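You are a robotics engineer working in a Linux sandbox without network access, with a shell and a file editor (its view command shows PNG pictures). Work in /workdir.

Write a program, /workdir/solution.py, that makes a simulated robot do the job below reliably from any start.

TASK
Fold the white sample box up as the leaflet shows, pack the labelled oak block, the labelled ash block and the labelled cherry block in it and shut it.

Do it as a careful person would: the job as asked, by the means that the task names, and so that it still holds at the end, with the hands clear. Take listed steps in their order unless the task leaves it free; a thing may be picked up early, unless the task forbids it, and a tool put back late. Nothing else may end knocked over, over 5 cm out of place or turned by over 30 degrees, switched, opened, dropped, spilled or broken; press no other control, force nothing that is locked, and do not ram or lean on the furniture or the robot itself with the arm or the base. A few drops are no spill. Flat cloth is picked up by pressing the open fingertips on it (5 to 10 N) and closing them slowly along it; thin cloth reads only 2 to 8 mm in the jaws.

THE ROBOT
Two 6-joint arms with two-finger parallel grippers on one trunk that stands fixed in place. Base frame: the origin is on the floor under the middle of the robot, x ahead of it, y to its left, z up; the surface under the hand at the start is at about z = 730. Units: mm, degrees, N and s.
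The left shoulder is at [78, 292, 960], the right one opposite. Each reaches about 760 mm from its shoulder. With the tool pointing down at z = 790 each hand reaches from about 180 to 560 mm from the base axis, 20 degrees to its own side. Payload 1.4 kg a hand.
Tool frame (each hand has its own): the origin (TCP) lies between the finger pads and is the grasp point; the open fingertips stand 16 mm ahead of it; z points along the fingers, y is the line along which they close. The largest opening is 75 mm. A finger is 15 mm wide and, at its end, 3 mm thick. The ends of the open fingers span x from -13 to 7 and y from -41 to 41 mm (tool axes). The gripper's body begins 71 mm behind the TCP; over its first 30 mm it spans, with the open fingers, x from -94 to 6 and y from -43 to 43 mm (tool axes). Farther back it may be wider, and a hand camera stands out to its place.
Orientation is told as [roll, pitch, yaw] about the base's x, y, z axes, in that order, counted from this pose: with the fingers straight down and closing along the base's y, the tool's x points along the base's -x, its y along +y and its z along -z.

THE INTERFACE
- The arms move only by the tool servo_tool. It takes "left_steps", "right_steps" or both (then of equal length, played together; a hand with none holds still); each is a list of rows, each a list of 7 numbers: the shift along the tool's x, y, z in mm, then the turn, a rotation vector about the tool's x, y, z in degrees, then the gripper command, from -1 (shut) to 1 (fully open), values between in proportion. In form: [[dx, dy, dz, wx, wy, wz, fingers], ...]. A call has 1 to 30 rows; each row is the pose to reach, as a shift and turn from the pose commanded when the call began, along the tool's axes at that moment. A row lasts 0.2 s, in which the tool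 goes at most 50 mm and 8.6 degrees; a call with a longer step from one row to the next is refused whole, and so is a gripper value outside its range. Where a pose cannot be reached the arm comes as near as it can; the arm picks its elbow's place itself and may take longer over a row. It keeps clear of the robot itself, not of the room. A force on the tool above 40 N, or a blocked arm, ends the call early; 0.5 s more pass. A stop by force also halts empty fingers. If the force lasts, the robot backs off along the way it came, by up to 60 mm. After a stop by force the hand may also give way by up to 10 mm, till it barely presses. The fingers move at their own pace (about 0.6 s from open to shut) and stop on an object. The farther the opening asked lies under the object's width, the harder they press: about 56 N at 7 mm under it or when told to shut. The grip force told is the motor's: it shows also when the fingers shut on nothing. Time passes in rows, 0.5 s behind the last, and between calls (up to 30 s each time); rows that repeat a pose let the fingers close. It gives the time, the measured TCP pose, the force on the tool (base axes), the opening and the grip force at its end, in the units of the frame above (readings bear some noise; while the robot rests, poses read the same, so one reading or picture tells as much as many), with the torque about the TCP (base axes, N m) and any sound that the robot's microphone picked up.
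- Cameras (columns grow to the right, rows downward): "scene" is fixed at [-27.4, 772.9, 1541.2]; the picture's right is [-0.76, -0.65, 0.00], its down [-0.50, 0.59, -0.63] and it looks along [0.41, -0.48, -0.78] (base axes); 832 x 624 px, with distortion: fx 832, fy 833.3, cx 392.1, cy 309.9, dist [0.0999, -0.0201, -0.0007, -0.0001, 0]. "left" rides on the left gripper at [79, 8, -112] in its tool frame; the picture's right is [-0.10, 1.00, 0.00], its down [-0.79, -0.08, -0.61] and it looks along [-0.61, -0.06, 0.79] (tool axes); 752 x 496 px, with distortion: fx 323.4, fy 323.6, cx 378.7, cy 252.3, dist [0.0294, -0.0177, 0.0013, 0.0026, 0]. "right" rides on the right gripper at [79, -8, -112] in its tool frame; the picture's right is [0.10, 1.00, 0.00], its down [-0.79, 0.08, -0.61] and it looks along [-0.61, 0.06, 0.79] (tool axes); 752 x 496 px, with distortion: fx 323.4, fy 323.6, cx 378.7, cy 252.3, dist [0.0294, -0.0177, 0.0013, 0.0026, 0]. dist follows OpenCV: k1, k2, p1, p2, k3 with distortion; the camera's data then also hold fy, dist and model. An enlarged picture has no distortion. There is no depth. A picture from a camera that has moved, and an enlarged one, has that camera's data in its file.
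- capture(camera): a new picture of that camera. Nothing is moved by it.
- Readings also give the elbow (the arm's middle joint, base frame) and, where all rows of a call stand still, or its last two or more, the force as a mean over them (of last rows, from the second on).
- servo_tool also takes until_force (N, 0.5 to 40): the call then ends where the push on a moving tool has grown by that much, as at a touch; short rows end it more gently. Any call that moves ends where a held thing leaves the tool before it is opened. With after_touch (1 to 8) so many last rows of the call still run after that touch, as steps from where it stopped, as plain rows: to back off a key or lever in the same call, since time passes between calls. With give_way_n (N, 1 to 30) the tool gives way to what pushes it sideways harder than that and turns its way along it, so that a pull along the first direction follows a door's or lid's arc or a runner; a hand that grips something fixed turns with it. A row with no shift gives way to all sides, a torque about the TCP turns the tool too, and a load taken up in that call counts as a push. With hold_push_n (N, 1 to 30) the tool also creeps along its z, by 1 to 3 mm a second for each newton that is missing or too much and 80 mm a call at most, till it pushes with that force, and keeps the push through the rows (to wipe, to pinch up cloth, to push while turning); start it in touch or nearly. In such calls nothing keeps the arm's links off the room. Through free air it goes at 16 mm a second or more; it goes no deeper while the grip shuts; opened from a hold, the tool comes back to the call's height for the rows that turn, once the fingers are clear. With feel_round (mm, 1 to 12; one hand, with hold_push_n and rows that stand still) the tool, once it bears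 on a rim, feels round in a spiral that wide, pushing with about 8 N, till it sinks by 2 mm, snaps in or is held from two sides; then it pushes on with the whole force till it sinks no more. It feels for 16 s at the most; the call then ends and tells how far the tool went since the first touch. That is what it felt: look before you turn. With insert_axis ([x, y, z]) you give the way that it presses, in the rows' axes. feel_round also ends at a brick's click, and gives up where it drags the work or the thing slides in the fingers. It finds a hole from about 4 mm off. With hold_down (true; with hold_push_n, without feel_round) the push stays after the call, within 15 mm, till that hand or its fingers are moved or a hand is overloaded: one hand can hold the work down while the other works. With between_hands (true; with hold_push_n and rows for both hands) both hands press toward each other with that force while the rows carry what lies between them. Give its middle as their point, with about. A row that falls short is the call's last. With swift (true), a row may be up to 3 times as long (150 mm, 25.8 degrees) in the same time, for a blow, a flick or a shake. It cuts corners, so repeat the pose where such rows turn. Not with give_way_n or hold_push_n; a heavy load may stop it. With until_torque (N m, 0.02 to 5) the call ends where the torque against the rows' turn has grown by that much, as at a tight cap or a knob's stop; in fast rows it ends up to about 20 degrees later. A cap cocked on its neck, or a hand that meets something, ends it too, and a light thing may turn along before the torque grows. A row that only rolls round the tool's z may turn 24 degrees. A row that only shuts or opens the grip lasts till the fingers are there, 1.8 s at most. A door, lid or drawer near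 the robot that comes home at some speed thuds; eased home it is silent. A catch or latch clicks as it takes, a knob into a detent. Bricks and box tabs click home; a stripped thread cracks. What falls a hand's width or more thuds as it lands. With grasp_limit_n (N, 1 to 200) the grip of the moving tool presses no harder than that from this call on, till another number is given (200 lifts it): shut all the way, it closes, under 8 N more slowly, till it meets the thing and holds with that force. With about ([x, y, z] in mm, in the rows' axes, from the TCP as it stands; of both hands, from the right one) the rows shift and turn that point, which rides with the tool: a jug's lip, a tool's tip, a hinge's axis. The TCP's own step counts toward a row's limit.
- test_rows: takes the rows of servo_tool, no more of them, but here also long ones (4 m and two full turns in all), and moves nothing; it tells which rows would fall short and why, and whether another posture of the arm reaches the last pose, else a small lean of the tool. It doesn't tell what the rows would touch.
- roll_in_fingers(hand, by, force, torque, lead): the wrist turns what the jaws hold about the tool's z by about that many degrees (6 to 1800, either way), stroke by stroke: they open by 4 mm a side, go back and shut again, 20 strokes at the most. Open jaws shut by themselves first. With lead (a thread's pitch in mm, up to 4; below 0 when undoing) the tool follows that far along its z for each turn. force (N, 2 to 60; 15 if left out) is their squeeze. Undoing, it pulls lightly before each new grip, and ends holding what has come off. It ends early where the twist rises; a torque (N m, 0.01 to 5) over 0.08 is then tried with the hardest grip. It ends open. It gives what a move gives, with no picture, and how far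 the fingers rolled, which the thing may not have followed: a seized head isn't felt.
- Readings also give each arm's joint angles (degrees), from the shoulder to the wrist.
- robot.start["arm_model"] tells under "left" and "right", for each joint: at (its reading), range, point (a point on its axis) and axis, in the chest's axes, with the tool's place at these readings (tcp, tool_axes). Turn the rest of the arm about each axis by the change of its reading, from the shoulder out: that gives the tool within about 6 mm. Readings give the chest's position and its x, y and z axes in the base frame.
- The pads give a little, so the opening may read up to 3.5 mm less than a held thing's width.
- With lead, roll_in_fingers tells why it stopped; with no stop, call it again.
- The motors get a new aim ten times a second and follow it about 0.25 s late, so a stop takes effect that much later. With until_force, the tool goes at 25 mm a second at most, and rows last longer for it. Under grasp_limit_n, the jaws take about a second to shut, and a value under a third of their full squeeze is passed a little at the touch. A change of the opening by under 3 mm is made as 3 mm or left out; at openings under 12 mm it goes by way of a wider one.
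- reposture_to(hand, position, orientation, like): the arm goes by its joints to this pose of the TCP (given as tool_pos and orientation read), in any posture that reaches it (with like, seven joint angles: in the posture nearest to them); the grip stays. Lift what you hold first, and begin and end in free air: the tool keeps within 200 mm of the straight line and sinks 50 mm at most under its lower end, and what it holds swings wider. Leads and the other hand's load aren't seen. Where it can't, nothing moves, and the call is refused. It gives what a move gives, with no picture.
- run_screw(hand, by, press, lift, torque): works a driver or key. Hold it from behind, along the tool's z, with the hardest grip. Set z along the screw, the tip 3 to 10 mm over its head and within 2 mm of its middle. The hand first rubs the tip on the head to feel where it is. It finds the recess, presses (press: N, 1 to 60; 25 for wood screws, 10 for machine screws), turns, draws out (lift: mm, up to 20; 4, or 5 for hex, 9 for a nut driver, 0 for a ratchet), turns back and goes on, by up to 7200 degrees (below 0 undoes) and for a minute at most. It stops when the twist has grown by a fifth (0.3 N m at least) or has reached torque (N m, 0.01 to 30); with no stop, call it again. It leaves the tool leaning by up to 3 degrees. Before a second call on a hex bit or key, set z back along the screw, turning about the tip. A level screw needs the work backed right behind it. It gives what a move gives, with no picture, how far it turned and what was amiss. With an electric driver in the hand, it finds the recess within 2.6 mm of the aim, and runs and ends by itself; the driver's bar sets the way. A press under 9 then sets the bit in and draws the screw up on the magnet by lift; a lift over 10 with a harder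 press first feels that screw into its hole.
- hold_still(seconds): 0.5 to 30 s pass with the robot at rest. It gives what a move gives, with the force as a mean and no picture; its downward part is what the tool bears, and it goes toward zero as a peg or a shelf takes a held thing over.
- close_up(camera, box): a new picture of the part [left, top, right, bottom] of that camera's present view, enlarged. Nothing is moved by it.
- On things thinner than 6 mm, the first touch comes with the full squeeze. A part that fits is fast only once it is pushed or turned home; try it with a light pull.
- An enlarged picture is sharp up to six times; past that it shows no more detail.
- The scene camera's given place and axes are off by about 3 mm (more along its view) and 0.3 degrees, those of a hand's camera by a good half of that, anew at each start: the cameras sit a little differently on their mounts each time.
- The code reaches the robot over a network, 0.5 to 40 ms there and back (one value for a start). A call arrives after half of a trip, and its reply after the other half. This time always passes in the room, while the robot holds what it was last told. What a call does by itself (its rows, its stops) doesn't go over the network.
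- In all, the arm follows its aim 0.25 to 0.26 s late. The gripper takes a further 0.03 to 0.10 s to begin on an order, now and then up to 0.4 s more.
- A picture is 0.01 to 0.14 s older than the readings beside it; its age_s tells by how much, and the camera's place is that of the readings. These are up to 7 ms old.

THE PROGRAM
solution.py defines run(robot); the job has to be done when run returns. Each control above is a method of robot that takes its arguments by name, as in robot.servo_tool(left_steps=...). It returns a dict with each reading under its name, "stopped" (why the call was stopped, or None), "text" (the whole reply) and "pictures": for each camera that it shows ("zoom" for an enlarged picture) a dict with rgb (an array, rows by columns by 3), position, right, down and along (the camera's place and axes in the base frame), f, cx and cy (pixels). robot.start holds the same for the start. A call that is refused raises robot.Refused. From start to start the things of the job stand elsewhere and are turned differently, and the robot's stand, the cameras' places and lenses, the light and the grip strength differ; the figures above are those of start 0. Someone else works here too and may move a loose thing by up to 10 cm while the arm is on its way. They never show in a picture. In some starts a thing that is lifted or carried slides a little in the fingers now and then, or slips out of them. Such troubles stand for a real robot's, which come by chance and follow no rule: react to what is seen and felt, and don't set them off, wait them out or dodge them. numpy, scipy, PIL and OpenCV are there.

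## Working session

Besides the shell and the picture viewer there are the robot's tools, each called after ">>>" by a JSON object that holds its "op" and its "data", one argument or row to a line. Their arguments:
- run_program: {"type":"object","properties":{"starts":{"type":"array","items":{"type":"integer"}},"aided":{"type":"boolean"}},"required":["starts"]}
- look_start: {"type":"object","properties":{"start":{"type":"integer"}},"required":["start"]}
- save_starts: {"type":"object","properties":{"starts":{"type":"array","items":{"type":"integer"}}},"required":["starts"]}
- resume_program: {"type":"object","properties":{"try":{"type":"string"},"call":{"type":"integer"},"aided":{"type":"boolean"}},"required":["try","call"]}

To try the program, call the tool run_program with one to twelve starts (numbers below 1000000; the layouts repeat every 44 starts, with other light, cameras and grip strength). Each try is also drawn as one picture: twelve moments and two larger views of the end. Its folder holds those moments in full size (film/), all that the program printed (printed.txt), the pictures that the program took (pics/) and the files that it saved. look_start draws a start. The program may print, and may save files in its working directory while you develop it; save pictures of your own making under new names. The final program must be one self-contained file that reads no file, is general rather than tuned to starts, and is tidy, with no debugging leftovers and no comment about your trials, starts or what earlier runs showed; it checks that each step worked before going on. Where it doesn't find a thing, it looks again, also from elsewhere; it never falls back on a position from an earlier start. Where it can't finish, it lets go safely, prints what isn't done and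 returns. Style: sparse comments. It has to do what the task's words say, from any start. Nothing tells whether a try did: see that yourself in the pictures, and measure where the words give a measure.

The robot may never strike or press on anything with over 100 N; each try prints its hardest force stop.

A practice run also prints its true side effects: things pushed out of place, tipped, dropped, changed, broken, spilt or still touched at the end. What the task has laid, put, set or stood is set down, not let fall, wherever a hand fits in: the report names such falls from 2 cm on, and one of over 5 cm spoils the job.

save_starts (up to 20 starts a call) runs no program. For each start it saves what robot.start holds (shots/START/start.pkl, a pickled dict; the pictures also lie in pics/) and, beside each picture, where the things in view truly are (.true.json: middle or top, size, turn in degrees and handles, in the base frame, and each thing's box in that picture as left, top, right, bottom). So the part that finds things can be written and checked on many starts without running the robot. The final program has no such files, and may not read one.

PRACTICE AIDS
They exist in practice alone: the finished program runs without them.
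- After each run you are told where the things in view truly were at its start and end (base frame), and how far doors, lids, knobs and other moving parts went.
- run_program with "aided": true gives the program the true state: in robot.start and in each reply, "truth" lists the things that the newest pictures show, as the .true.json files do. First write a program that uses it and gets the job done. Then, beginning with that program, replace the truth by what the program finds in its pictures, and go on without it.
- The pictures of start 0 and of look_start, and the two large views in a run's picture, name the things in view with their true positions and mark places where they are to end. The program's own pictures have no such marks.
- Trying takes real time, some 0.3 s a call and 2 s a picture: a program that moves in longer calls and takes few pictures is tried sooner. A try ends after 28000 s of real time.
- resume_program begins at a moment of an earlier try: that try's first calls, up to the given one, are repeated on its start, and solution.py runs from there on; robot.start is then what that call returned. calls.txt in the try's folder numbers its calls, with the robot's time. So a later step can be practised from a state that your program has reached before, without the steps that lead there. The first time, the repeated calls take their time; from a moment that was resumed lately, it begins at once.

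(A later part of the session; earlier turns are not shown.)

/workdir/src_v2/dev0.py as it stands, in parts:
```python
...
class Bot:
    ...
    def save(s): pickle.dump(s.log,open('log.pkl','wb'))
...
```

```bash
cd /workdir; cat tools/brief.py; awk '/== locking/{p=1} p' runs/076_start0/log.txt | cut -c1-230 | grep -v -- '-- ck' | head -150
```

```text
# one line per stroke: python3 tools/brief.py run_start [from_call [to_call]]
import sys,re
a=int(sys.argv[2]) if len(sys.argv)>2 else 0; b=int(sys.argv[3]) if len(sys.argv)>3 else 99999
out=[]
for l in open(f'/workdir/runs/{sys.argv[1]}/log.txt'):
    m=re.match(r'(\d+) +(.*)',l.rstrip())
    if not m: out.append('\n'+l.rstrip()[:120]); continue
    n,t=int(m[1]),m[2]
    if not a<=n<=b or re.match('-- ck|glance|touch|level|searched|blocks|left|right|calib',t): continue
    t=re.sub(r'\s+',' ',t); t=re.sub(r'\.0\b','',t); t=re.sub(r'(\d)\.(?=[ \]])',r'\1',t)
    if t.startswith('DO'): out.append('\n%d '%n+re.sub(r'hold.*at','at',t[3:]).replace(', ',',').replace('left','L').replace('right','R').replace('score ','s').replace('front ear','fe').replace('back ear','be'))
    elif t.startswith('check'): out.append('> '+' '.join(re.findall(r'\S+~-?\d+',t))+(' '+re.search('BAD.*',t)[0] if 'BAD' in t else ''))
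    elif re.match('==|carry|slide|pack|END|board',t): out.append('\n%d '%n+t)
    elif t.startswith('peek'): out.append(t[5:])
    elif re.match('!!|TROUBLE',t): out.append(t[:60])
    else: out.append(re.sub(r' box\(.*\)','',re.sub(r'\[.*\] ?| p\d+|g ','',t)).strip()+';')
print(' '.join(out))
488 == locking the front wall t872 cpu50 wall862
488 DO Wall side+ left [0.0, 1.0, 0.0] score 27 at [390. 226.   0.]
492   glance p141 [ 0.9 -2.2 -0.2] sup 77 0.94
495    wall g 2.2 40.6 
504 check p144 t893 sup 414 0.94 err [-2.9  1.3 -0.6] side+~82.4+-0.7 | front=10 box(385, 225, 1, 0) BAD side+:82/74
504    searched 51 21 (array([345., 175.]), -18)
504   carry left side+ (0, -1, 0) 28 1.0
510   glance p146 [ 1.3 -1.8  0.1] sup 85 0.95
513    wall g 2.2 56.4 
525 check p149 t936 sup 615 0.94 err [-2.2  1.9 -0.3] side+~83.1+-0.7 side-~82.8+-0.3 | fe+=66 side+=84 box(339, 180, -18, 0) 
525 DO Roll front right [-15.0, 1.0, -10.0, 0.0] score 21 hold [ 0. 65.] [ 0.5 -0.5 -0.7] -18.0 at [337. 182. -18.]
530   glance p151 [-2.5 -0.7 -0.1] sup 76 0.92
551    rolled g 46.1 1.2 [16.4 18.3] [-29.7  18.4] p152 inner=40 front=89 top=97 fe-=90 side-=90 fe+=90 side+=90
553    hard g 8.6 55.8 [ 0.4 16.1] [-8.2 16.2] 
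556   !!  click, click
558    down g 9.4 9.4 [1.4 7.5] [-8.   7.5] p153 inner=100 top=80
560    above g 0.0 40.1 [-6.9 65.7] [-6.9 65.7] p154 
562    ridge g 0.0 40.5 [ 0.2 42.4] [ 0.2 42.4] p155 inner=96 top=83
571 check p158 t1010 sup 643 0.89 err [-3.1  2.2 -0.4] front~89.2+-0.7 inner~125.9+-9.8 |  BAD inner:126/179 fe+:78/90
571 == folding the lid's flaps t1010 cpu62 wall1034
571 DO Pinch wing+ left [-30.0, 1.0, 0.0, 0.0] score 15 at [337. 181. -18.]
575   glance p160 [ 2.2 -0.4 -0.2] sup 50 0.96
579    touch -0.4
581    shut g 64.6 15.3 [39.4 -1.9] [-25.2   0.9] 
584    top g 0.2 0.0 [-17.8   0.9] [-18.    0.9] p161 wing+=12 box(341, 179, -18, 0)
592 check p164 t1050 sup 491 0.80 err [-1.7  1.6 -0.4] wing+~10.8+-1.5 |  box(338, 181, -17, 0) 
592 DO Pinch wing+ left [-30.0, 1.0, 0.0, 0.0] score 20 at [336. 183. -17.]
596   glance p166 [ 1.6  0.2 -0.3] sup 48 0.95
598    touch -0.4
600    shut g 63.1 14.1 [37.3 -2. ] [-25.8   1. ] 
603    top g 36.1 14.5 [17.  12.8] [-16.9   0.3] p167 wing+=36 box(332, 181, -16, 0)
610 check p170 t1086 sup 464 0.82 err [-2.1  1.3 -0.4] wing+~17.9+-1.7 | wing+=19 box(329, 182, -14, 0) 
610 DO Nip wing+ left [0.0, 1.0, 0.0, 0.0] score 27 at [327. 183. -14.]
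614   glance p172 [ 0.9  0.7 -0.2] sup 46 0.96
616    touch -0.0
619   !! stopped in row 25 (left hand): the held thing left the tool; the commanded  
623    over g 2.0 49.4 [-13.3  30.3] [-15.2  29.7] p173 wing+=107 box(322, 182, -15, 0)
631 check p176 t1122 sup 465 0.84 err [-1.9  1.8 -0.4] wing+~59.4+-0.8 | wing+=60 box(325, 184, -14, 0) 
631 DO Pinch wing- left [-30.0, -1.0, 0.0, 0.0] score 26 at [323. 186. -14.]
635   glance p178 [-1.1  1.6 -0.3] sup 46 0.96
638    touch 0.9
640    shut g 63.7 9.6 [41.1 -1.8] [-22.6  -0.3] 
643    top g 58.8 9.5 [32.1 20.4] [-23.4   0.8] p179 wing-=35
651 check p182 t1156 sup 479 0.84 err [-3.1  2.9 -0.2] wing-~14.9+-0.7 | wing-=14 
651 DO Nip wing- left [0.0, -1.0, 0.0, 0.0] score 26 at [322. 187. -14.]
656   glance p184 [-0.4  0.1 -0.3] sup 48 0.97
660    touch 0.6
666    over g 0.0 30.6 [-13.1  28. ] [-13.1  28. ] p185 wing-=16 box(327, 182, -15, 0)
674 check p188 t1201 sup 488 0.84 err [-2.6  2.8 -0.4] wing-~16.8+-0.6 |  
674 DO Nip wing- left [0.0, -1.0, 0.0, 0.0] score 27 at [324. 185. -15.]
679   glance p190 [-0.4  0.3 -0.3] sup 47 0.98
683    touch 0.6
686   !! stopped in row 23 (left hand): the held thing left the tool; the commanded  
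690    over g 0.0 17.8 [-11.9  26.7] [-11.9  26.7] p191 wing-=28 box(332, 184, -18, 0)
699 check p194 t1248 sup 524 0.85 err [-3.   2.4 -0.1] wing-~28.6+-0.6 |  
699 DO Nip wing- left [0.0, -1.0, 0.0, 0.0] score 27 at [329. 186. -18.]
704   glance p196 [-0.4  0.3 -0.2] sup 47 0.98
708    touch 0.7
711   !! stopped in row 23 (left hand): the held thing left the tool; the commanded  
715    over g 2.2 55.9 [-11.8  22.5] [-13.9  21.8] p197 wing-=108 box(337, 186, -18, 0)
724 check p200 t1293 sup 579 0.78 err [-2.9  2.8  0.3] wing-~61.2+-0.5 | wing-=60 box(334, 186, -19, 0) 
724 DO Pinch tuck left [0.0, -1.0, 0.0, 0.0] score 27 at [331. 189. -19.]
729   glance p202 [ 1.5  1.1 -0.3] sup 74 0.96
733    touch 1.0
735    shut g 62.6 13.7 [37.6 -2.5] [-24.9  -0. ] 
738    top g 56.8 9.7 [29.1 18.4] [-24.7   0.1] p203 tuck=33 box(335, 188, -19, 0)
746 check p206 t1337 sup 650 0.84 err [-2.7  1.8  0.1] tuck~13.3+-1.5 | tuck=14 
746 DO Nip tuck left [0.0, -1.0, 0.0, 0.0] score 27 at [332. 189. -19.]
750   glance p208 [ 0.7  1.5 -0.2] sup 73 0.94
753    touch 1.2
759    over g 2.0 55.7 [-12.6  30.6] [-14.4  30. ] p209 tuck=108 box(330, 188, -19, 0)
766 check p212 t1369 sup 637 0.84 err [-2.4  2.  -0.4] tuck~60.1+-0.7 | tuck=60 
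766 DO Hook tuck left [25.0, -1.0, 0.0, 8.0] score 26 hold [-25. -45.] [ 0.   0.3 -1. ] -18.0 at [329. 189. -19.]
771   glance p214 [ 0.3  0.2 -0.1] sup 57 0.97
782    over g 30.6 0.9 [-20.9   3.5] [-51.3   6.3] p215 tuck=172
790 check p218 t1413 sup 726 0.80 err [-2.1  1.1 -0.3] tuck~93.6+-0.6 | tuck=93 
790 == packing the blocks t1413 cpu73 wall1434
790    searched 32 25 (array([360., 125.]), -18)
790   carry left side+ (0, -1, 0) 28 1.0
795   glance p220 [-0.8 -2.4 -0.8] sup 108 0.81
798    wall g 2.2 56.3 
810 check p223 t1448 sup 761 0.82 err [-2.8  1.5 -0.2] side+~87.0+-0.0 side-~90.0+-0.0 |  box(361, 130, -18, 0) 
810 DO Put  right [1.0, 24.0] score 23 at [358. 131. -18.]
813   blocks p224
816   blocks p225 ash ash [-7.4 -5.2  0. ] 0 m3 ; oak oak [-9.5 -5.9  0. ] -1 m3 ; cherry cherry [-6.5 -5.6  0. ] 0 m3 ;
816 pack 0 3 oak 22 u 53 [ 0.4  0.  -0.9] [-0.1  0.  15.5]
820   blocks p226 oak oak [-7.6 -4.2  0. ] 0 m3 ; ash ash [-5.1 -4.1  0. ] 0 m4 ;
826    held 40.9 37.7 touch -7.3
830    peek p227 
841 check p230 t1497 sup 759 0.81 err [-2.9  1.8 -0.2]  |  
844   blocks p231 oak oak [-1.1 -2.3 -1.5] 0 m3 ;
847   blocks p232 cherry cherry [-6.7 -5.4  0. ] -1 m3 ; ash ash [-7.7 -5.1  0. ] -1 m3 ;
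847 pack 1 2 ash 22 u -53 [ 0.4  0.  -0.9] [-0.1  0.  15.5]
851   blocks p233 cherry cherry [-5.2 -2.7  0. ] -1 m3 ; ash ash [-6.6 -2.   0. ] 0 m3 ;
857    held 40.9 37.5 touch -6.0
861    peek p234 
872 check p237 t1543 sup 760 0.81 err [-2.9  1.8 -0.2]  |  
875   blocks p238 oak oak [-1.2 -2.1 -1.5] 0 m3 ; ash ash [-0.4 -0.4 -1.5] 0 m3 ;
878   blocks p239
881   blocks p240 oak oak [-0.7 -3.6 -1.5] 0 m3 ; ash ash [-0.7 -1.9 -1.5] 0 m3 ;
884   blocks p241 oak oak [-8.8 -4.9 -1.5] 0 m3 ; cherry cherry [-7.  -1.8  0. ] 0 m4 ;
884 pack 2 1 cherry 23 u 4 [ 0.4  0.  -0.9] [-0.1  0.  15.5]
888   blocks p242 cherry cherry [-6.   0.2  0. ] 0 m3 ;
893    held 40.9 37.2 touch -4.6
897    peek p243 
907 check p246 t1598 sup 674 0.81 err [-2.5  1.3 -0.3]  |  
910   blocks p247 oak oak [-1.3 -1.7 -1.5] 0 m3 ; cherry cherry [-0.7 -1.1 -1.5] 0 m3 ; ash ash [-0.4 -0.7 -1.5] 0 m3 ;
910 == shutting the lid t1603 cpu81 wall1593
910 DO Lift  left [1.0, 0.0] score 15 hold [ 55.  -83.2] [ 0.7 -0.  -0.7] -5.0 at [359. 131. -18.]
916   glance p249 [-3.9 -0.5  0.2] sup 62 0.78
921    wing g 0.0 6.0 
923    up g 0.0 6.2 p250 inner=92 top=87 wing+=47 box(369, 144, -18, 0)
933 check p253 t1651 sup 623 0.79 err [-2.5  1.4  0.3] back~-0.5+-0.9 lid~1.0+-1.1 |  box(359, 129, -15, 0) 
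933 DO Lift  left [1.0, 10.0] score 19 hold [ 55.  -83.2] [ 0.7 -0.  -0.7] -5.0 at [357. 130. -15.]
938   glance p255 [-1.  -1.3 -0.1] sup 47 0.76
943    wing g 0.0 0.0 
945    up g 0.0 0.0 p256  box(368, 143, -15, 0)
955 check p259 t1690 sup 554 0.79 err [-3.   0.9  0. ] back~-1.1+-0.9 lid~1.7+-1.1 |  box(360, 129, -12, 0) 
955 DO Lift  left [1.0, 10.0] score 16 hold [  0.  -83.2] [ 0.3 -0.  -1. ] -5.0 at [357. 130. -12.]
960   glance p261 [-0.4 -1.   0.2] sup 54 0.59
965    wing g 2.4 24.3 
967    up g 2.5 24.5 p262 top=89 back=15 be+=76 lid=69 wing+=79 box(360, 121, -13, 5)
977 check p265 t1729 sup 723 0.82 err [-1.6  0.9  0. ] back~-1.8+-0.8 lid~30.5+-1.0 | inner=95 top=84 back=0 lid=28 wing+=60 box(360, 122, -13, 0) 
977 DO Push  left [-1.0, -24.0] score 21 hold [ 55.  -83.2] [ 0.  0. -1.] -5.0 at [358. 123. -13.]
983   glance p267 [-1.5 -1.8  0.4] sup 64 0.91
989    124 g 73.4 0.0 p268 lid=26
998    squeezed g 73.4 0.1 p269 
1000    154 g 73.4 0.0 p270 
1002    loose g 73.4 0.1 p271 
1006    pressed g 73.6 1.0 p272 
1013 check p275 t1795 sup 400 0.70 err [-2.8 -0.9 -0.1] back~97.9+-1.5 lid~81.1+-1.3 wing+~86.0+-9.2 wing-~79.1+-0.9 |  BAD back:98/0 lid:81/25 wing+:86/60 wing-:79/60
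1019 check p278 t1808 sup 907 0.69 err [-2.2 -0.  -0.1] back~101.7+-1.2 lid~77.7+-1.0 wing+~141.1+-9.5 wing-~80.5+-0.6 |  BAD back:102/0 lid:78/25 wing+:141/60 wing-:80/60
1024 check p281 t1822 sup 489 0.68 err [-1.8  1.  -0.1] back~-4.3+-1.5 lid~30.2+-1.8 |  BAD wing+:140/60 wing-:84/60
1030 check p284 t1830 sup 1270 0.79 err [-2.   1.4  0.2] back~-1.6+-0.7 lid~27.4+-0.9 |  
1030 DO Push  left [-1.0, -24.0] score 15 hold [ 55.  -83.2] [ 0.  0. -1.] -5.0 at [358. 123. -13.]
1035   glance p286 [-1.4 -1.6  0.2] sup 63 0.89
1041    124 g 73.4 0.1 p287 inner=97 be+=74 box(360, 119, -13, 0)
1050    squeezed g 73.4 0.0 p288 
1052    154 g 73.4 0.0 p289 
1054    loose g 73.4 0.0 p290 
1058    pressed g 73.3 0.1 p291 
1065 check p294 t1894 sup 451 0.76 err [-3.2  0.4 -0.7] back~100.3+-1.7 lid~78.9+-1.5 wing+~140.5+-9.6 wing-~114.0+-10.0 |  BAD back:100/0 lid:79/27 wing+:141/60 wing-:114/60
1071 check p297 t1905 sup 970 0.76 err [-2.8  0.4 -0.6] back~-3.2+-0.8 lid~30.2+-1.0 wing+~59.3+-1.1 wing-~60.5+-0.5 |  
1078 check p300 t1924 sup 798 0.81 err [-1.9  2.  -0.4] back~-0.4+-0.8 lid~27.4+-1.0 |  
1078 DO Push  left [-1.0, -24.0] score 9 hold [ 55.  -83.2] [ 0.  0. -1.] -5.0 at [358. 121. -13.]
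1083   glance p302 [-1.  -2.6  0.2] sup 63 0.92
1089    124 g 73.4 0.1 p303  box(360, 117, -14, 0)
1098    squeezed g 73.4 0.1 p304 top=82
1100    154 g 73.4 0.1 p305 
1102    loose g 73.4 0.0 p306 
```

```bash
cd /workdir
python3 tools/brief.py 076_start4 1000 | cut -c1-330 | tail -22; cat tools/pics.py; python3 tools/pics.py 076_start0 248 250 266 268
```

```text
over 30.4 1 p273 tuck=172; > tuck~94 
1008 == packing the blocks t1746 cpu85 wall1797 
1008 carry left side+ (0, -1, 0) 27 1 wall 2.2 56.9; > side+~90 side-~90 
1029 Put R [1,24] s20 at [349 150 -18] 
1035 pack 0 3 oak 20 u 53 [ 0.4 0 -0.9] [-0.1 0 15.5] held 40.9 38.5 touch -2.7; p285 >  
1063 pack 1 2 ash 22 u -53 [ 0.4 0 -0.9] [-0.1 0 15.5] held 40.9 38.1 touch -2.7; !! stopped in row 5 (right hand): the held thing left the to TROUBLE the right arm was stopped p292 >  
1085 pack 1 2 ash 22 u -53 [ 0.4 0 -0.9] [-0.1 0 15.5] held 40.9 37.3 touch -3; p299 >  
1111 pack 2 1 cherry 22 u 0 [ 0.6 0 -0.8] [-3.7 0 15.1] held 40.9 36.1 touch -3.4; p306 >  
1138 == shutting the lid t1950 cpu94 wall1958 
1138 Lift L [1,10] s17 at [349 150 -18] win2.5 22.6; up 2.5 22.5 back=8 top=94 inner=87 lid=73 wing+=79; > back~-0 lid~29 BAD wing+:61/79 
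1161 Push L [-1,-24] s10 at [343 139 -12] 124 73.8 0.1; squeezed 73.8 0 wing+=60; 154 73.8 0.1; loose 73.8 0; pressed 73.5 0; > back~-1 lid~29 wing+~65 wing-~61 BAD fe+:95/90 wing+:65/60 be-:85/79 > back~-1 lid~29 BAD fe+:95/90 
1202 Push L [-1,-24] s4 at [343 140 -12] 124 73.8 0.1; squeezed 73.8 0.2; 154 73.8 0.1; loose 73.8 0.1; pressed 73.5 0; > back~-3 lid~39 wing+~5 wing-~60 BAD lid:39/14 tuck:44/76 fe+:96/90 be+:7/70 wing+:6/60 be-:85/79 > back~-5 lid~20 wing+~58 wing-~59 BAD tuck:69/82 fe+:96/90 > back~-1 lid~21 BAD fe+:96/90 
1250 carry left side+ (0, -1, 0) 27 1 wall 2.2 57.4; > side+~87 side-~93 BAD fe+:96/90 
1270 Push L [-1,-12] s14 at [372 127 -19] 124 73.8 0.1 inner=100; squeezed 73.8 0 lid=26; 154 73.8 0; loose 73.8 0; pressed 73.8 0; > back~-2 lid~27 wing+~67 wing-~50 BAD fe+:97/90 wing+:68/60 wing-:51/56 > back~-0 lid~26 BAD fe+:97/90 wing+:66/60 wing-:49/56 
1310 Push L [-1,0] s9 at [372 125 -19] 124 73.8 0; squeezed 73.8 0; 154 73.8 0.1; loose 73.8 0.1; pressed 74.1 1.5; > back~101 lid~77 wing+~141 wing-~104 BAD back:102/0 lid:77/26 fe+:99/90 wing+:142/60 be-:92/79 wing-:104/56 > back~101 lid~78 wing+~146 wing-~135 BAD back:101/0 lid:78/26 fe+:99/90 wing+:147/60 wing-:135/56 > back
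1359 END t2397 cpu146 wall2399 mem402
# montage of the n-th pictures of a run: python3 tools/pics.py run_start n n ...  -> view/a.png
import sys,glob
from PIL import Image
fs=sorted((f for f in glob.glob(f'/workdir/runs/{sys.argv[1]}/pics/*.png') if not f.split('/')[-1].startswith('000')),key=lambda f:int(f.split('/')[-1].split('_')[0]))
ns=[int(n) for n in sys.argv[2:]]; w,h=(640,424) if len(ns)>1 else (900,600); W=Image.new('RGB',(w*min(2,len(ns)),h*((len(ns)+1)//2)))
for i,n in enumerate(ns): im=Image.open(fs[n-1]).convert('RGB'); k=min(w/im.width,h/im.height); W.paste(im.resize((int(im.width*k),int(im.height*k))),(w*(i%2),h*(i//2)))
W.save('/workdir/view/a.png')
```

View /workdir/view/a.png

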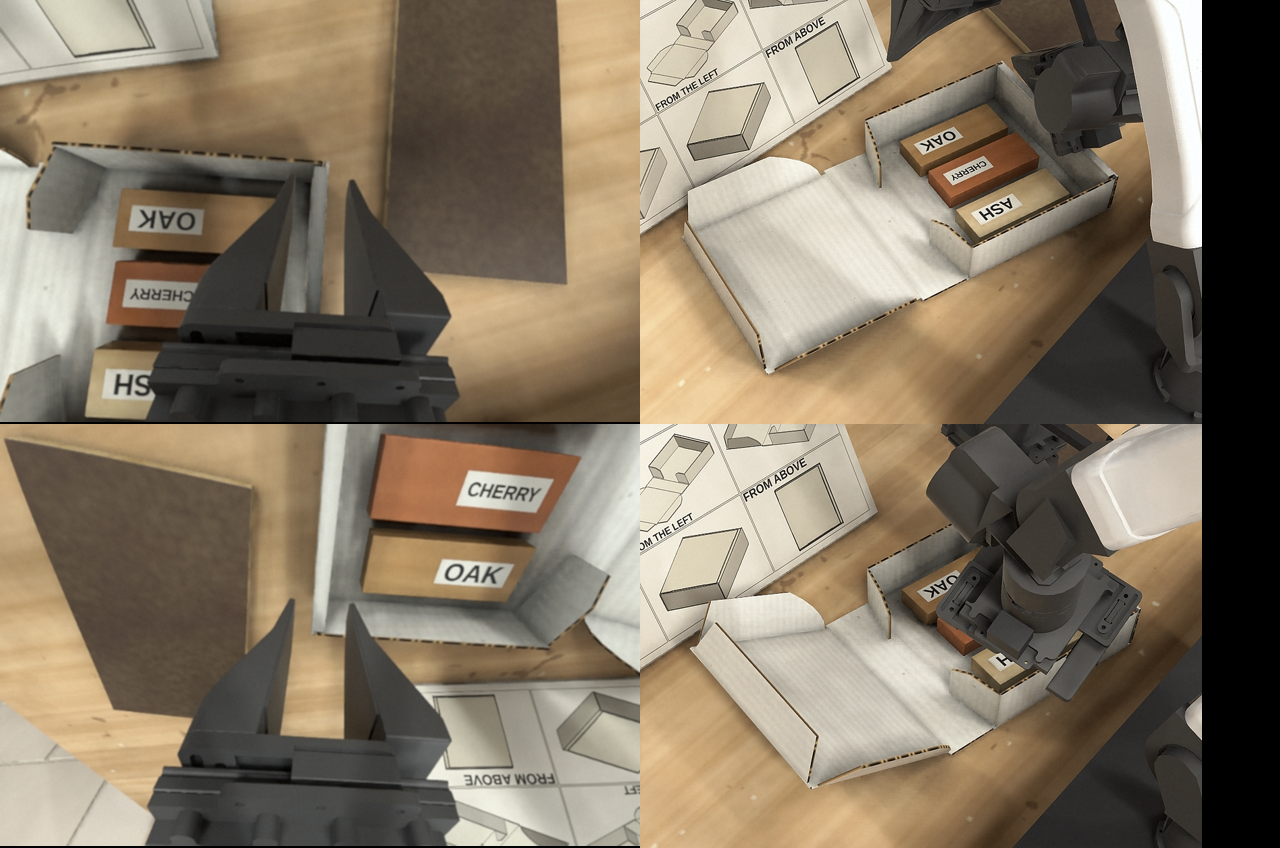

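```bash
cd /workdir; for s in 0 1 2 4 12 17; do echo "## $s"; a=$(grep '== folding the ears' runs/076_start$s/log.txt | cut -d' ' -f1); b=$(grep '== raising' runs/076_start$s/log.txt | cut -d' ' -f1); python3 tools/brief.py 076_start$s $a $b | grep -v '^$' | grep -v 'carry\|==' | sed 's/grasp //; s/Ear //' | cut -c1-170; done
```

```text
## 0
> side-~83 fe-~-0 be-~-1 
280 be+ L [-1,0] s25 at [361 198 28] 2.3 34.1; over 2.9 37.7 side+=87 be+=134; > be+~75 side+~82 
323 fe+ L [1,-12] s21 at [351 253 0] 2.3 34.5; over 3.1 34 front=2 fe+=122 back=-2; > fe+~70 side+~80 
347 be- L [1,0] s26 at [384 254 -12] 2.2 34.9; over 2.3 34.8 inner=2 front=-4 side-=88 be-=145; > be-~81 side-~83 
392 fe- L [-1,24] s18 at [430 250 -0] 2.3 34.4; over 2.3 35 fe-=142 side-=89; > fe-~81 side-~84 
## 1
> side-~83 fe-~-0 be-~-0 
285 be+ L [-1,0] s26 at [367 70 10] 2.3 31; over 3.6 32.1 side+=85 be+=127; > be+~72 side+~79 
309 fe+ R [1,12] s19 at [361 70 12] 2.3 30.7; over 2.3 30.8 fe+=144 side+=90; > fe+~81 side+~82 BAD side+:83/90 
354 be- L [1,-12] s20 at [350 76 0] 2.4 31; over 2.4 31.3 side-=90 be-=145; > be-~80 side-~83 
400 fe- R [-1,-12] s22 at [335 75 19] 2.2 50.2; over 2.3 30 fe-=144 side-=89; > fe-~80 side-~82 BAD inner:6/0 
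426 FrontPinch inner R [15,1,0,0] s18 at [335 75 19]
## 2
> side-~83 fe-~-0 be-~-1 
430 be+ L [-1,0] s26 at [364 47 21] 2.3 36.2; over 2.8 40 side+=88 be+=134; > be+~76 side+~81 
454 fe+ R [1,24] s10 at [360 44 23] 2.3 36.4; over 2.3 35.8 side+=90 fe+=144; > fe+~80 side+~82 BAD fe+:81/144 
498 be- L [1,-12] s22 at [358 49 0] 2.3 36.4; over 2.3 36.3 side-=90 be-=144; > be-~81 side-~83 
542 fe- R [-1,0] s26 at [361 52 19] 2.3 34.2; over 2.3 34.1 side-=88 fe-=144; > fe-~81 side-~82 
568 FrontPinch inner R [-15,1,0,0] s26 at [360 51 19]
## 4
> side-~83 fe-~-0 be-~-0 
322 be+ L [-1,0] s24 at [378 247 36] 2.2 35; over 3.7 37.7 be+=125; > be+~71 side+~79 
365 fe+ L [1,-12] s20 at [380 251 -0] 2.2 35.3; over 3.4 34.9 front=2 top=2 fe+=127; > fe+~72 side+~77 
391 be- L [1,0] s25 at [390 250 -4] 2.2 34.7; over 2.2 35.2 side-=90 be-=144 front=-2; > be-~81 side-~83 
436 fe- L [-1,24] s14 at [418 274 9] 2.2 34.4; over 2.2 34.9 side-=89 fe-=143; > fe-~79 side-~84 
## 12
> side-~83 fe-~-0 be-~-0 
308 be+ L [-1,0] s18 at [403 114 -38] 2.1 37.7; over 3.1 34.1 be+=125; > be+~70 side+~78 BAD inner:5/0 
353 fe+ R [1,0] s19 at [385 105 -18] 2.4 34.3; over 3.8 34.4 fe+=121 side+=83; > fe+~69 side+~78 
377 be- L [1,0] s27 at [378 109 -23] 2.4 33.4; over 2.4 33.4 side-=89 be-=144; > be-~79 side-~83 
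421 fe- L [-1,24] s18 at [454 102 -18] 2.1 34.6; over 2.1 34.5 fe-=144 side-=89 side+=84; > fe-~82 side-~84 
447 FrontPinch inner R [-15,1,0,0] s14 at [454 103 -18]
## 17
> side+~83 fe+~-0 be+~-0 BAD side+:83/143 
479 be+ L [-1,0] s27 at [407 172 23] 2.2 34.6; over 3.1 35 side+=86 be+=131; > be+~74 side+~81 
525 fe+ R [1,24] s12 at [391 51 9] 2.2 33.9; over 2.2 32.6 side+=88 fe+=145; > fe+~81 side+~83 
575 be- L [1,0] s16 at [446 75 -7] 2.2 34.6; over 2.2 34.7 side-=89 be-=144; > be-~80 side-~82 
621 fe- R [-1,0] s19 at [421 120 18] 0 30.4; over 0 31.2 side-=78; > fe-~-1 side-~79 
647 fe- R [-1,0] s12 at [421 119 18] 0 33.4; over 0 32.8; > fe-~-1 side-~77 
673 fe- R [-1,0] s7 at [421 119 18] 0 33.5; over 0 33.6; > fe-~-1 side-~77 
719 fe- R [-1,12] s16 at [420 125 36] 0 31.7; over 0 32; > fe-~-0 side-~77 
745 fe- R [-1,12] s10 at [420 125 36] 0 13.8; over 0 13.5; > fe-~-1 side-~77 
771 fe- R [-1,24] s6 at [420 126 36] 0 32.6; over 0 32.6; > fe-~-0 side-~77 
816 fe- L [-1,24] s11 at [444 176 10] 2.2 34.9; over 2.5 34.9 side-=89 fe-=141 front=-2; > fe-~80 side-~83 
```

```bash
cd /workdir; sed -n '/^280 DO/,/^347 DO/p' runs/076_start0/log.txt | cut -c1-200; sed -n '/^621 DO/,/^647 DO/p' runs/076_start17/log.txt | cut -c1-200; grep -A2 calibrated runs/076_start17/log.txt
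```

```text
280 DO Ear back ear+ left [-1.0, 0.0] score 25 hold [ -60. -165.] [ 0.  0. -1.] -12.0 at [361. 198.  28.]
285   glance p88 [ 0.6 -1.2 -0.2] sup 112 0.93
292    grasp g 2.3 34.1 
295    over g 2.9 37.7 p89 side+=87 be+=134 box(358, 195, 30, 0)
304 check p92 t559 sup 339 0.92 err [-2.7  2.5 -0.5] be+~75.1+-0.7 side+~82.7+-0.8 | side+=84 be+=74 
304 -- ck
304    searched 31 21 (array([360., 250.]), 0)
304   carry left side+ (0, -1, 0) 28 1.0
309   glance p94 [ 0.1 -1.6  0. ] sup 85 0.84
312    wall g 2.2 55.7 
323 check p97 t592 sup 616 0.93 err [-2.7  1.6  0.1] side+~82.6+-0.6 side-~83.3+-0.3 |  box(354, 251, 0, 0) 
323 DO Ear front ear+ left [1.0, -12.0] score 21 hold [ -60. -165.] [ 0.1  0.6 -0.8] -12.0 at [351. 253.   0.]
328   glance p99 [ 1.1 -3.9 -0.2] sup 99 0.88
335    grasp g 2.3 34.5 
338    over g 3.1 34.0 p100 front=2 fe+=122 back=-2 box(392, 249, -14, 2)
347 check p103 t632 sup 557 0.94 err [-3.2  2.  -0.5] fe+~70.4+-0.6 side+~80.1+-0.6 | front=0 fe+=69 side+=81 back=0 box(387, 252, -12, 0) 
347 -- ck
347 DO Ear back ear- left [1.0, 0.0] score 26 hold [   0. -165.] [ 0.  0. -1.] -12.0 at [384. 254. -12.]
621 DO Ear front ear- right [-1.0, 0.0] score 19 hold [ 40. 170.] [ 0.  0. -1.] -12.0 at [421. 120.  18.]
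626   glance p176 [-0.6 -3.5  0.2] sup 82 0.97
635    grasp g 0.0 30.4 
638    over g 0.0 31.2 p177 side-=78
647 check p180 t1155 sup 726 0.93 err [-4.7 -2.4 -0.9] fe-~-1.2+-0.5 side-~79.7+-0.3 |  
647 -- ck
647 DO Ear front ear- right [-1.0, 0.0] score 12 hold [ 40. 170.] [ 0.  0. -1.] -12.0 at [421. 119.  18.]
39 calibrated 8 8 err [-4.  -3.8 -0.7] leaflet [765. 346.] 56 slip [0.97, 0.57, 0.6, 0.16, 0.13, 0.09] min share 0.86
39    left [ 1.9 -0.5  0.9 -0.5  2.  -1.6] [ 1.4 -1.  -0.9 -0.2 -0.1  0. ]
39    right [-0.6  1.7 -1.4  3.6  1.8  0.5] [-1.8  3.   0.7 -0.3 -0.1 -0. ]
```

```bash
cd /workdir; python3 tools/pics.py 076_start0 89 100; cp view/a.png view/b.png; python3 tools/pics.py 076_start17 175 177; python3 -c "
from PIL import Image
a=Image.open('view/b.png');b=Image.open('view/a.png');W=Image.new('RGB',(1280,848));W.paste(a,(0,0));W.paste(b,(0,424));W.save('view/a.png')"
```

```text
(no output)
```

View /workdir/view/a.png

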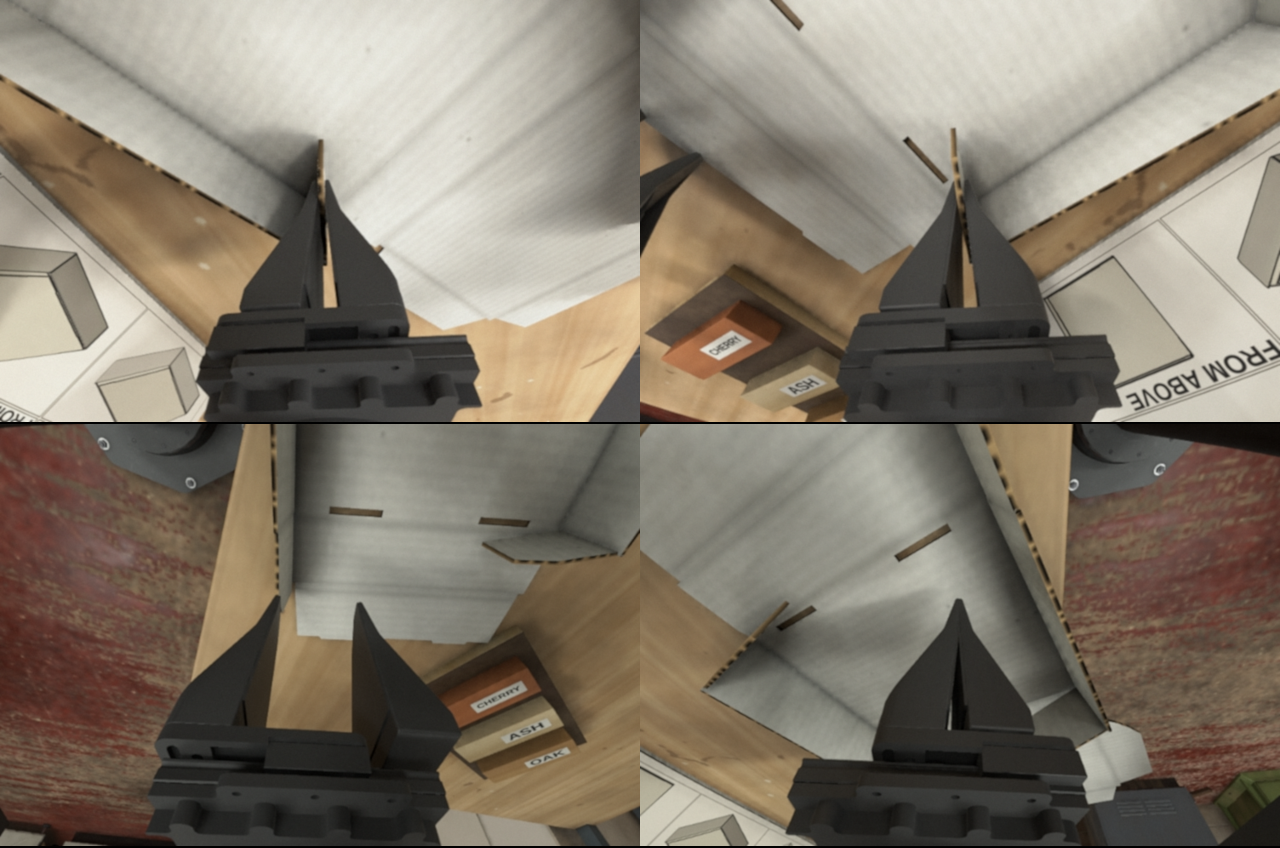

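```bash
cd /workdir; for s in 0 4 1 2; do echo "## $s"; a=$(grep '== raising' runs/076_start$s/log.txt | cut -d' ' -f1); b=$(grep "== folding the lid" runs/076_start$s/log.txt | cut -d' ' -f1); python3 tools/brief.py 076_start$s $a $b | grep -v '^$' | grep -v 'carry\|==' | sed 's/front //; s/hard //g' | cut -c1-420 | head -9; done
```

```text
## 0
> fe-~81 side-~84 
435 FrontPinch inner L [-15,1,0,0] s13 at [389 224 0] shut 54 13.3; slid 45.5 0; top 43.9 8.2 p128 inner=17 top=4; > inner~2 
458 Raise R [-15,1,10,14] s11 at [389 226 0] edge 30.8 2.8; up 30.7 1.9 p134 inner=15 front=34 top=12 side+=79; grasp 2.4 52.2 p135 inner=6 front=49 top=7 fe+=74 side+=74; bent 2.4 51.7 p136 front=31 top=53 fe+=68; > front~23 inner~30 
488 Wall side+ L [0,1,0] s27 at [390 226 0] wall 2.2 40.6; > side+~82 BAD side+:82/74 
525 Roll R [-15,1,-10,0] s21 at [337 182 -18] rolled 46.1 1.2 p152 inner=40 front=89 top=97 fe-=90 side-=90 fe+=90 side+=90; 8.6 55.8; !! click, click down 9.4 9.4 p153 inner=100 top=80; above 0 40.1 p154; ridge 0 40.5 p155 inner=96 top=83; > front~89 inner~125 BAD inner:126/179 fe+:78/90 
571 Pinch wing+ L [-30,1,0,0] s15 at [337 181 -18]
## 4
> fe-~79 side-~84 
480 FrontPinch inner R [15,-1,0,0] s12 at [327 227 -9] shut 52.4 16.6; slid 45.6 0.1; top 44.3 10.7 p141 top=4 inner=18; > inner~7 
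503 Raise R [15,-1,-10,14] s15 at [328 227 -9] edge 30.4 2.7; up 30.1 0 p147; grasp 0 30.4 p148; TROUBLE the front wall is not in the jaws p149 > front~-1 inner~8 
533 FrontPinch inner R [15,-1,0,0] s10 at [326 224 -9] shut 49 15.2; top 48.4 11.3 p155 top=8 inner=17; > inner~8 
553 Raise R [0,1,0,14] s10 at [326 223 -10] edge 30.4 2; up 30.4 1.1 p161 front=31 top=13 inner=16 side+=81; grasp 2.5 56.9 p162 front=49 top=10 inner=4 side+=75 fe+=75; bent 2.5 57.4 p163 side-=80 fe-=82 front=58 top=26 fe+=79; > front~29 inner~14 
582 Wall side+ L [0,1,0] s27 at [327 223 -9] wall 2.2 57.3; > side+~84 
598 Roll R [15,-1,0,0] s12 at [326 224 -10] rolled 45.6 0.3 p174 fe-=121 front=95 top=58 inner=16 side+=79 fe+=122; 0 43.7; > front~53 inner~42 
653 Roll R [-15,1,10,8] s21 at [325 174 9] rolled 46.8 0.9 p185 side-=90 fe-=90 front=88 top=97 inner=56 side+=90 fe+=90; !! stopped in row 8 (right hand): the held thing left the to 8.4 56.7; down 9 13.2 p186 front=90 top=78 inner=102; !! stopped in row 1 (left hand): the force on the tool passe TROUBLE the right arm was stopped p187 box(340, 158, 6, 0) > front~86 inner~110 BAD inner:110/179 fe+:80/90 fe-:79/90 
721 Roll R [0,1,0,8] s23 at [324 177 -9] rolled 46.5 0.1 p198; 8.4 56.8; !! click, click down 9.3 10.3 p199 top=81 inner=100; above 0 41.7 p200; ridge 0 42.1 p201 top=89 inner=90; > front~87 inner~132 BAD inner:133/179 fe+:83/90 fe-:84/90 
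## 1
> fe-~80 side-~82 BAD inner:6/0 
426 FrontPinch inner R [15,1,0,0] s18 at [335 75 19] shut 54 12.4; slid 45.3 0.4; top 43.9 8.4 p123 top=5 inner=17; > inner~7 BAD inner:8/3 
448 Raise R [15,1,0,14] s20 at [336 76 19] edge 30.1 2.8; up 29.9 1.6 p129 front=35 top=12 inner=15; grasp 2.5 50.2 p130 front=50 top=10 inner=4; bent 2.6 49.8 p131 front=40 top=50 side+=82; > front~25 inner~24 
478 Roll R [0,1,0,8] s23 at [335 76 19] rolled 46.6 1.1 p137 front=91 top=38 inner=95 fe-=92 side-=84 fe+=92 side+=84; !! stopped in row 10 (right hand): the held thing left the t !! stopped in row 1 (right hand): the held thing left the to 8.4 47.8; down 8.9 13 p138 top=60 inner=119 fe-=90 side-=88 fe+=90 side+=88; above 0 38.1 p139 front=52 top=34 inner=71 fe-=82 side-=82 fe+=82 side+=84; ridge 0 37.9 p140 front=50
527 Roll R [0,1,0,0] s23 at [335 75 19] rolled 47.2 1.8 p146 front=76 top=26 inner=99 fe-=92 side-=91 fe+=89 side+=90; !! stopped in row 10 (right hand): the held thing left the t 8.3 47.2; down 9 10.4 p147 front=90 top=60 inner=119 fe-=90 side-=88 side+=88; above 0 38.6 p148 front=53 top=34 inner=73 fe-=82 side-=82 fe+=83 side+=84; ridge 0 38.7 p149 front=51 top=36 inner=87 fe-=88 side-=91 fe+=88 side+=91; > front~4
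571 Roll R [-15,1,0,0] s21 at [336 73 19] rolled 46.5 1.7 p155 front=83 inner=82 fe-=113 side-=92; 29.1 49.8; 28.7 50.1; 28.7 50; 24.4 50; 24.5 50.2; 22.6 49.8; 22.9 50; 16.4 50.5; 16.5 49.6; 13.5 50; > front~47 inner~85 
612 Roll R [15,1,10,8] s19 at [337 72 19] rolled 46.8 0.9 p161 front=88 top=29 inner=121 fe-=90 side-=89 fe+=90 side+=89; 8.3 49.8; down 9 10.6 p162 front=90 top=60 inner=119; above 0 37.5 p163 front=52 top=34 inner=75 fe-=82 side-=82 fe+=82 side+=84; !! stopped in row 22 (right hand): the force on the tool pas TROUBLE the right arm was stopped p164 front=50 inner=85 fe-=86 side-=88 fe+=86 side+=88 > front~49 inner~1
680 Roll R [-15,1,-10,8] s17 at [322 26 10] rolled 46.3 0.7 p175 front=89 top=47 inner=114 fe-=90 side-=89 fe+=90 side+=89; 8.4 40.5; down 8.9 12.4 p176 top=60 inner=119; !! stopped in row 1 (left hand): the force on the tool passe TROUBLE the right arm was stopped p177 top=49 inner=114 box(325, 30, 11, 0) > front~88 inner~35 BAD inner:35/157 back:-0/-11 lid:1/-6 side+:52/88 fe+:82/90 be+:12/71 fe-:81/90 !! stopped i
772 Roll R [15,1,0,0] s15 at [325 -1 -0] rolled 46.1 1.6 p197 front=82 top=26 inner=98 fe-=100 side-=92 fe+=89 side+=87; 22.8 43.7; 19.1 47.4; 10.8 37.5; down 9.3 7.4 p198 front=91 top=59 inner=120 fe-=90; above 0 38.5 p199 front=52 top=30 inner=79 fe-=82 side-=82 fe+=82 side+=83; ridge 0 38.6 p200 front=54 top=32 inner=91 fe-=88 side-=90 fe+=88 side+=90; > front~49 inner~112 BAD side+:84/90 fe+:81/88 p204 
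## 2
> fe-~81 side-~82 
568 FrontPinch inner R [-15,1,0,0] s26 at [360 51 19] shut 54.1 9.1; slid 44.9 0.7; top 43.7 10.8 p166 top=3 inner=19; > inner~5 
589 Raise R [0,1,0,14] s26 at [360 52 19] edge 30.8 2; up 30.6 1.1 p172 front=35 top=12 inner=16; grasp 2.3 58.8 p173 front=50 top=9 inner=4 side+=82; bent 2.3 59.3 p174 front=36 top=52; > front~25 inner~27 
617 Roll R [0,1,0,0] s21 at [360 52 19] rolled 46.7 0.9 p180 side-=86 front=88 fe-=89 top=58 inner=86 side+=86 fe+=89; !! stopped in row 7 (right hand): the held thing left the to 8.3 51.7; down 9 10.9 p181 side-=88 front=90 top=60 inner=119 side+=88; above 0 45.3 p182 side-=82 front=52 fe-=82 top=34 inner=72 side+=84 fe+=82; ridge 0 45.2 p183 side-=91 fe-=88 top=37 inner=86 side+=90 fe+=88; > front~49 inner~108 BAD 
665 Roll R [0,1,0,8] s21 at [360 51 19] rolled 46.7 1.2 p189 side-=91 front=73 fe-=93 top=28 inner=96 fe+=89; 8.3 50.4; down 9 13.3 p190 side-=88 front=90 fe-=90 top=60 inner=119; above 0 45.4 p191 side-=82 front=52 fe-=82 top=34 inner=72 side+=84 fe+=82; ridge 0 45.5 p192 side-=84 front=50 inner=80; > front~48 inner~108 
704 Roll R [-15,1,0,0] s20 at [360 51 19] rolled 46.7 1.8 p198 side-=92 front=74 fe-=97 top=30 inner=93 side+=90 fe+=90; 8.3 51.5; down 9 10.6 p199 side-=88 front=90 fe-=90 top=60 inner=119; above 0 45.1 p200 side-=82 front=52 fe-=82 top=34 inner=73 side+=84 fe+=82; ridge 0 45.4 p201 side-=91 front=49 fe-=88 top=36 inner=87 side+=91 fe+=88; > front~47 inner~106 BAD side+:83/91 
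743 Roll R [15,1,10,8] s19 at [360 51 19] rolled 46.9 3 p207 front=12 top=39 inner=74 side+=82 fe+=80; 2.5 24.6; > front~27 inner~106 BAD side+:77/82 
771 Wall side+ L [0,-1,0] s27 at [361 50 19] wall 2.1 59.2; > side+~83 BAD front:31/16 inner:96/105 
790 Roll R [-15,1,-10,8] s16 at [354 50 19] rolled 46.7 0.8 p218 front=2 top=43 inner=104 fe+=78; 0 44.4; > front~11 inner~175 
```

```bash
cd /workdir; for s in 12 17; do echo "## $s"; a=$(grep '== raising' runs/076_start$s/log.txt | cut -d' ' -f1); python3 tools/brief.py 076_start$s $a | grep -v '^$' | grep -v '==' | sed 's/front //; s/hard //g; s/!! stopped in row [0-9]* (right hand): the held thing left the *to*//g' | cut -c1-380 | head -12; done; grep -h 'force on the tool' runs/076_start*/log.txt; cat tools/rows.py
```

```text
## 12
> fe-~82 side-~84 
447 FrontPinch inner R [-15,1,0,0] s14 at [454 103 -18] shut 56.3 11.4; slid 46.5 0; top 45.1 9.1 p130 top=7 inner=16; > inner~2 
468 Raise R [0,1,0,14] s27 at [454 103 -18] edge 30.4 2; up 30.1 0.1 p136 front=2; grasp 0 32.1 p137; TROUBLE the front wall is not in the jaws p138 > front~2 inner~-0 
500 FrontPinch inner R [-15,1,0,0] s14 at [453 104 -18] shut 58.4 10.7; slid 45.1 0.1; top 43.8 8.4 p144 front=0 top=4 inner=19; > inner~3 
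521 Raise R [-15,1,0,14] s23 at [453 106 -18] edge 31.1 2.9; up 30.4 0.1 p150 front=4 inner=6; grasp 0 0.1 p151; TROUBLE the front wall is not in the jaws p152 > front~4 inner~4 
553 FrontPinch inner R [-15,1,0,0] s13 at [454 104 -18] shut 58.1 11.3; slid 47.2 0; top 45.1 12.7 p158 front=0 top=6 inner=26; > inner~7 
575 Raise R [15,1,10,14] s19 at [453 105 -18] edge 29.7 0.1; up 29.7 0.1 p164; grasp 0 0 p165; TROUBLE the front wall is not in the jaws p166 > front~2 inner~8 
605 FrontPinch inner R [-15,1,0,0] s13 at [453 105 -18] shut 58.1 8.9; slid 45.8 0.1; top 43.4 12.3 p172 front=0 top=4 inner=28; > inner~9 
626 Raise R [15,1,0,14] s16 at [453 106 -18] edge 30.4 2.5; up 29.7 0 p178 inner=12; grasp 0 6.7 p179; TROUBLE the front wall is not in the jaws p180 > front~3 inner~11 
657 FrontPinch inner R [-15,1,0,0] s12 at [453 105 -18] shut 55.3 10.2; slid 46.9 5.6; top 45.1 7.9 p186 front=0 top=7 inner=33; > inner~12 
679 Raise R [-15,1,-10,14] s14 at [456 111 -17] edge 30.4 3.4; up 30.1 0.8 p192 front=35 top=13 inner=32 fe+=70 side+=79; grasp 2.4 56.2 p193 front=46 top=5 inner=13 fe+=72 side+=74; bent 2.4 56.1 p194 front=34 top=47 fe+=68; > front~21 inner~36 
707 carry left side- (0, -1, 0) 27 1 wall 2.1 55.9; > side+~73 side-~84 
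## 17
> fe-~80 side-~83 
841 carry left side+ (0, -1, 15) 25 1 wall 2.2 55.7; > side+~83 side-~83 
861 FrontPinch inner L [-15,1,0,0] s20 at [431 178 0] shut 51.5 10.7; slid 47.3 0.1; top 44.2 9.7 p234 inner=17 top=6; > inner~3 
884 Raise R [-15,1,10,14] s18 at [432 179 0] edge 30.5 2.3; up 30.2 1.3 p240 inner=15 front=45 top=12; grasp 2.2 56.4 p241 side-=79 fe-=81 inner=2 front=59 top=0 side+=81; bent 2.2 56 p242 fe-=79 inner=8 front=48 top=35; > front~29 inner~21 
914 carry left side+ (0, 1, 0) 26 1 wall 2.2 57; > side+~82 side-~79 
934 Roll R [-15,1,10,0] s22 at [402 151 0] rolled 45.4 0.1 p253 side-=83 fe-=107 inner=43 front=92 top=49 side+=83 fe+=107; 0 42.8; > front~52 inner~48 
972 Roll R [-15,1,10,8] s16 at [401 155 -0] rolled 46.5 0.5 p259 side-=77 front=66 side+=79; 2.2 56.4; > front~53 inner~31 BAD side-:87/77 be-:-3/80 
1009 Wall side+ L [0,-1,0] s27 at [399 174 -1] wall 2.2 55.9; > side+~83 
1025 carry left side+ (-35, 1, -15) 5 1 wall 2 56.3; > side+~83 side-~77 
1046 Wall side- L [35,1,0] s9 at [458 177 -9] wall 2.2 56.1; > side-~83 
1064 carry left side- (35, 1, 0) 25 1 wall 2.2 56.2; > side+~83 side-~82 
1084 Roll R [0,-1,0,0] s19 at [472 120 -27] rolled 46.5 0.4 p285 fe-=93 inner=88 front=91 top=36 fe+=93; 8.1 48.4; down 9 10.4 p286 side-=88 fe-=90 inner=119 top=60 side+=88 fe+=90; above 0 43.1 p287 side-=82 fe-=81 inner=71 front=52 top=34 side+=83 fe+=82; ridge 0 42.6 p288 side-=84 fe-=76 inner=99 front=0 top=38; > front~12 inner~104 
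645   !! stopped in row 22 (right hand): the force on the tool passed its limit at 4 
709   !! stopped in row 1 (left hand): the force on the tool passed its limit at 40  
254   !! stopped in row 23 (left hand): the force on the tool passed its limit at 40 
779   !! stopped in row 1 (left hand): the force on the tool passed its limit at 40  
83   !! stopped in row 6 (left hand): the force on the tool passed its limit at 40  
687   !! stopped in row 1 (left hand): the force on the tool passed its limit at 40  
# rows.py run first last hand : readings per call
import pickle,sys,glob,numpy as np
np.set_printoptions(suppress=True,precision=1,linewidth=200)
d=glob.glob(f'/workdir/runs/{sys.argv[1]}*')[0]; L=pickle.load(open(d+'/log.pkl','rb')); h=sys.argv[4]
for i in range(int(sys.argv[2])-1,min(len(L),int(sys.argv[3]))):
    r=L[i]
    if h+'_opening' not in r: continue
    a=r['arms'][h]; B=r['box'][:3,:3].T
    print(i+1,r['time'],'open',r[h+'_opening'],float(a['opening']),'G',r[h+'_grasp_force'],'lead',B@(a['sent'][:3,3]-r[h+'_tool_pos']),'pos',B@(r[h+'_tool_pos']-r['box'][:3,3]),'ori',r[h+'_orientation'],'F',-B@r[h+'_force'],{t['name'][17:]:t['now'] for t in r.get('truth') or [] if any(k in t['name'] for k in sys.argv[5:]) and 'now' in t})
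```

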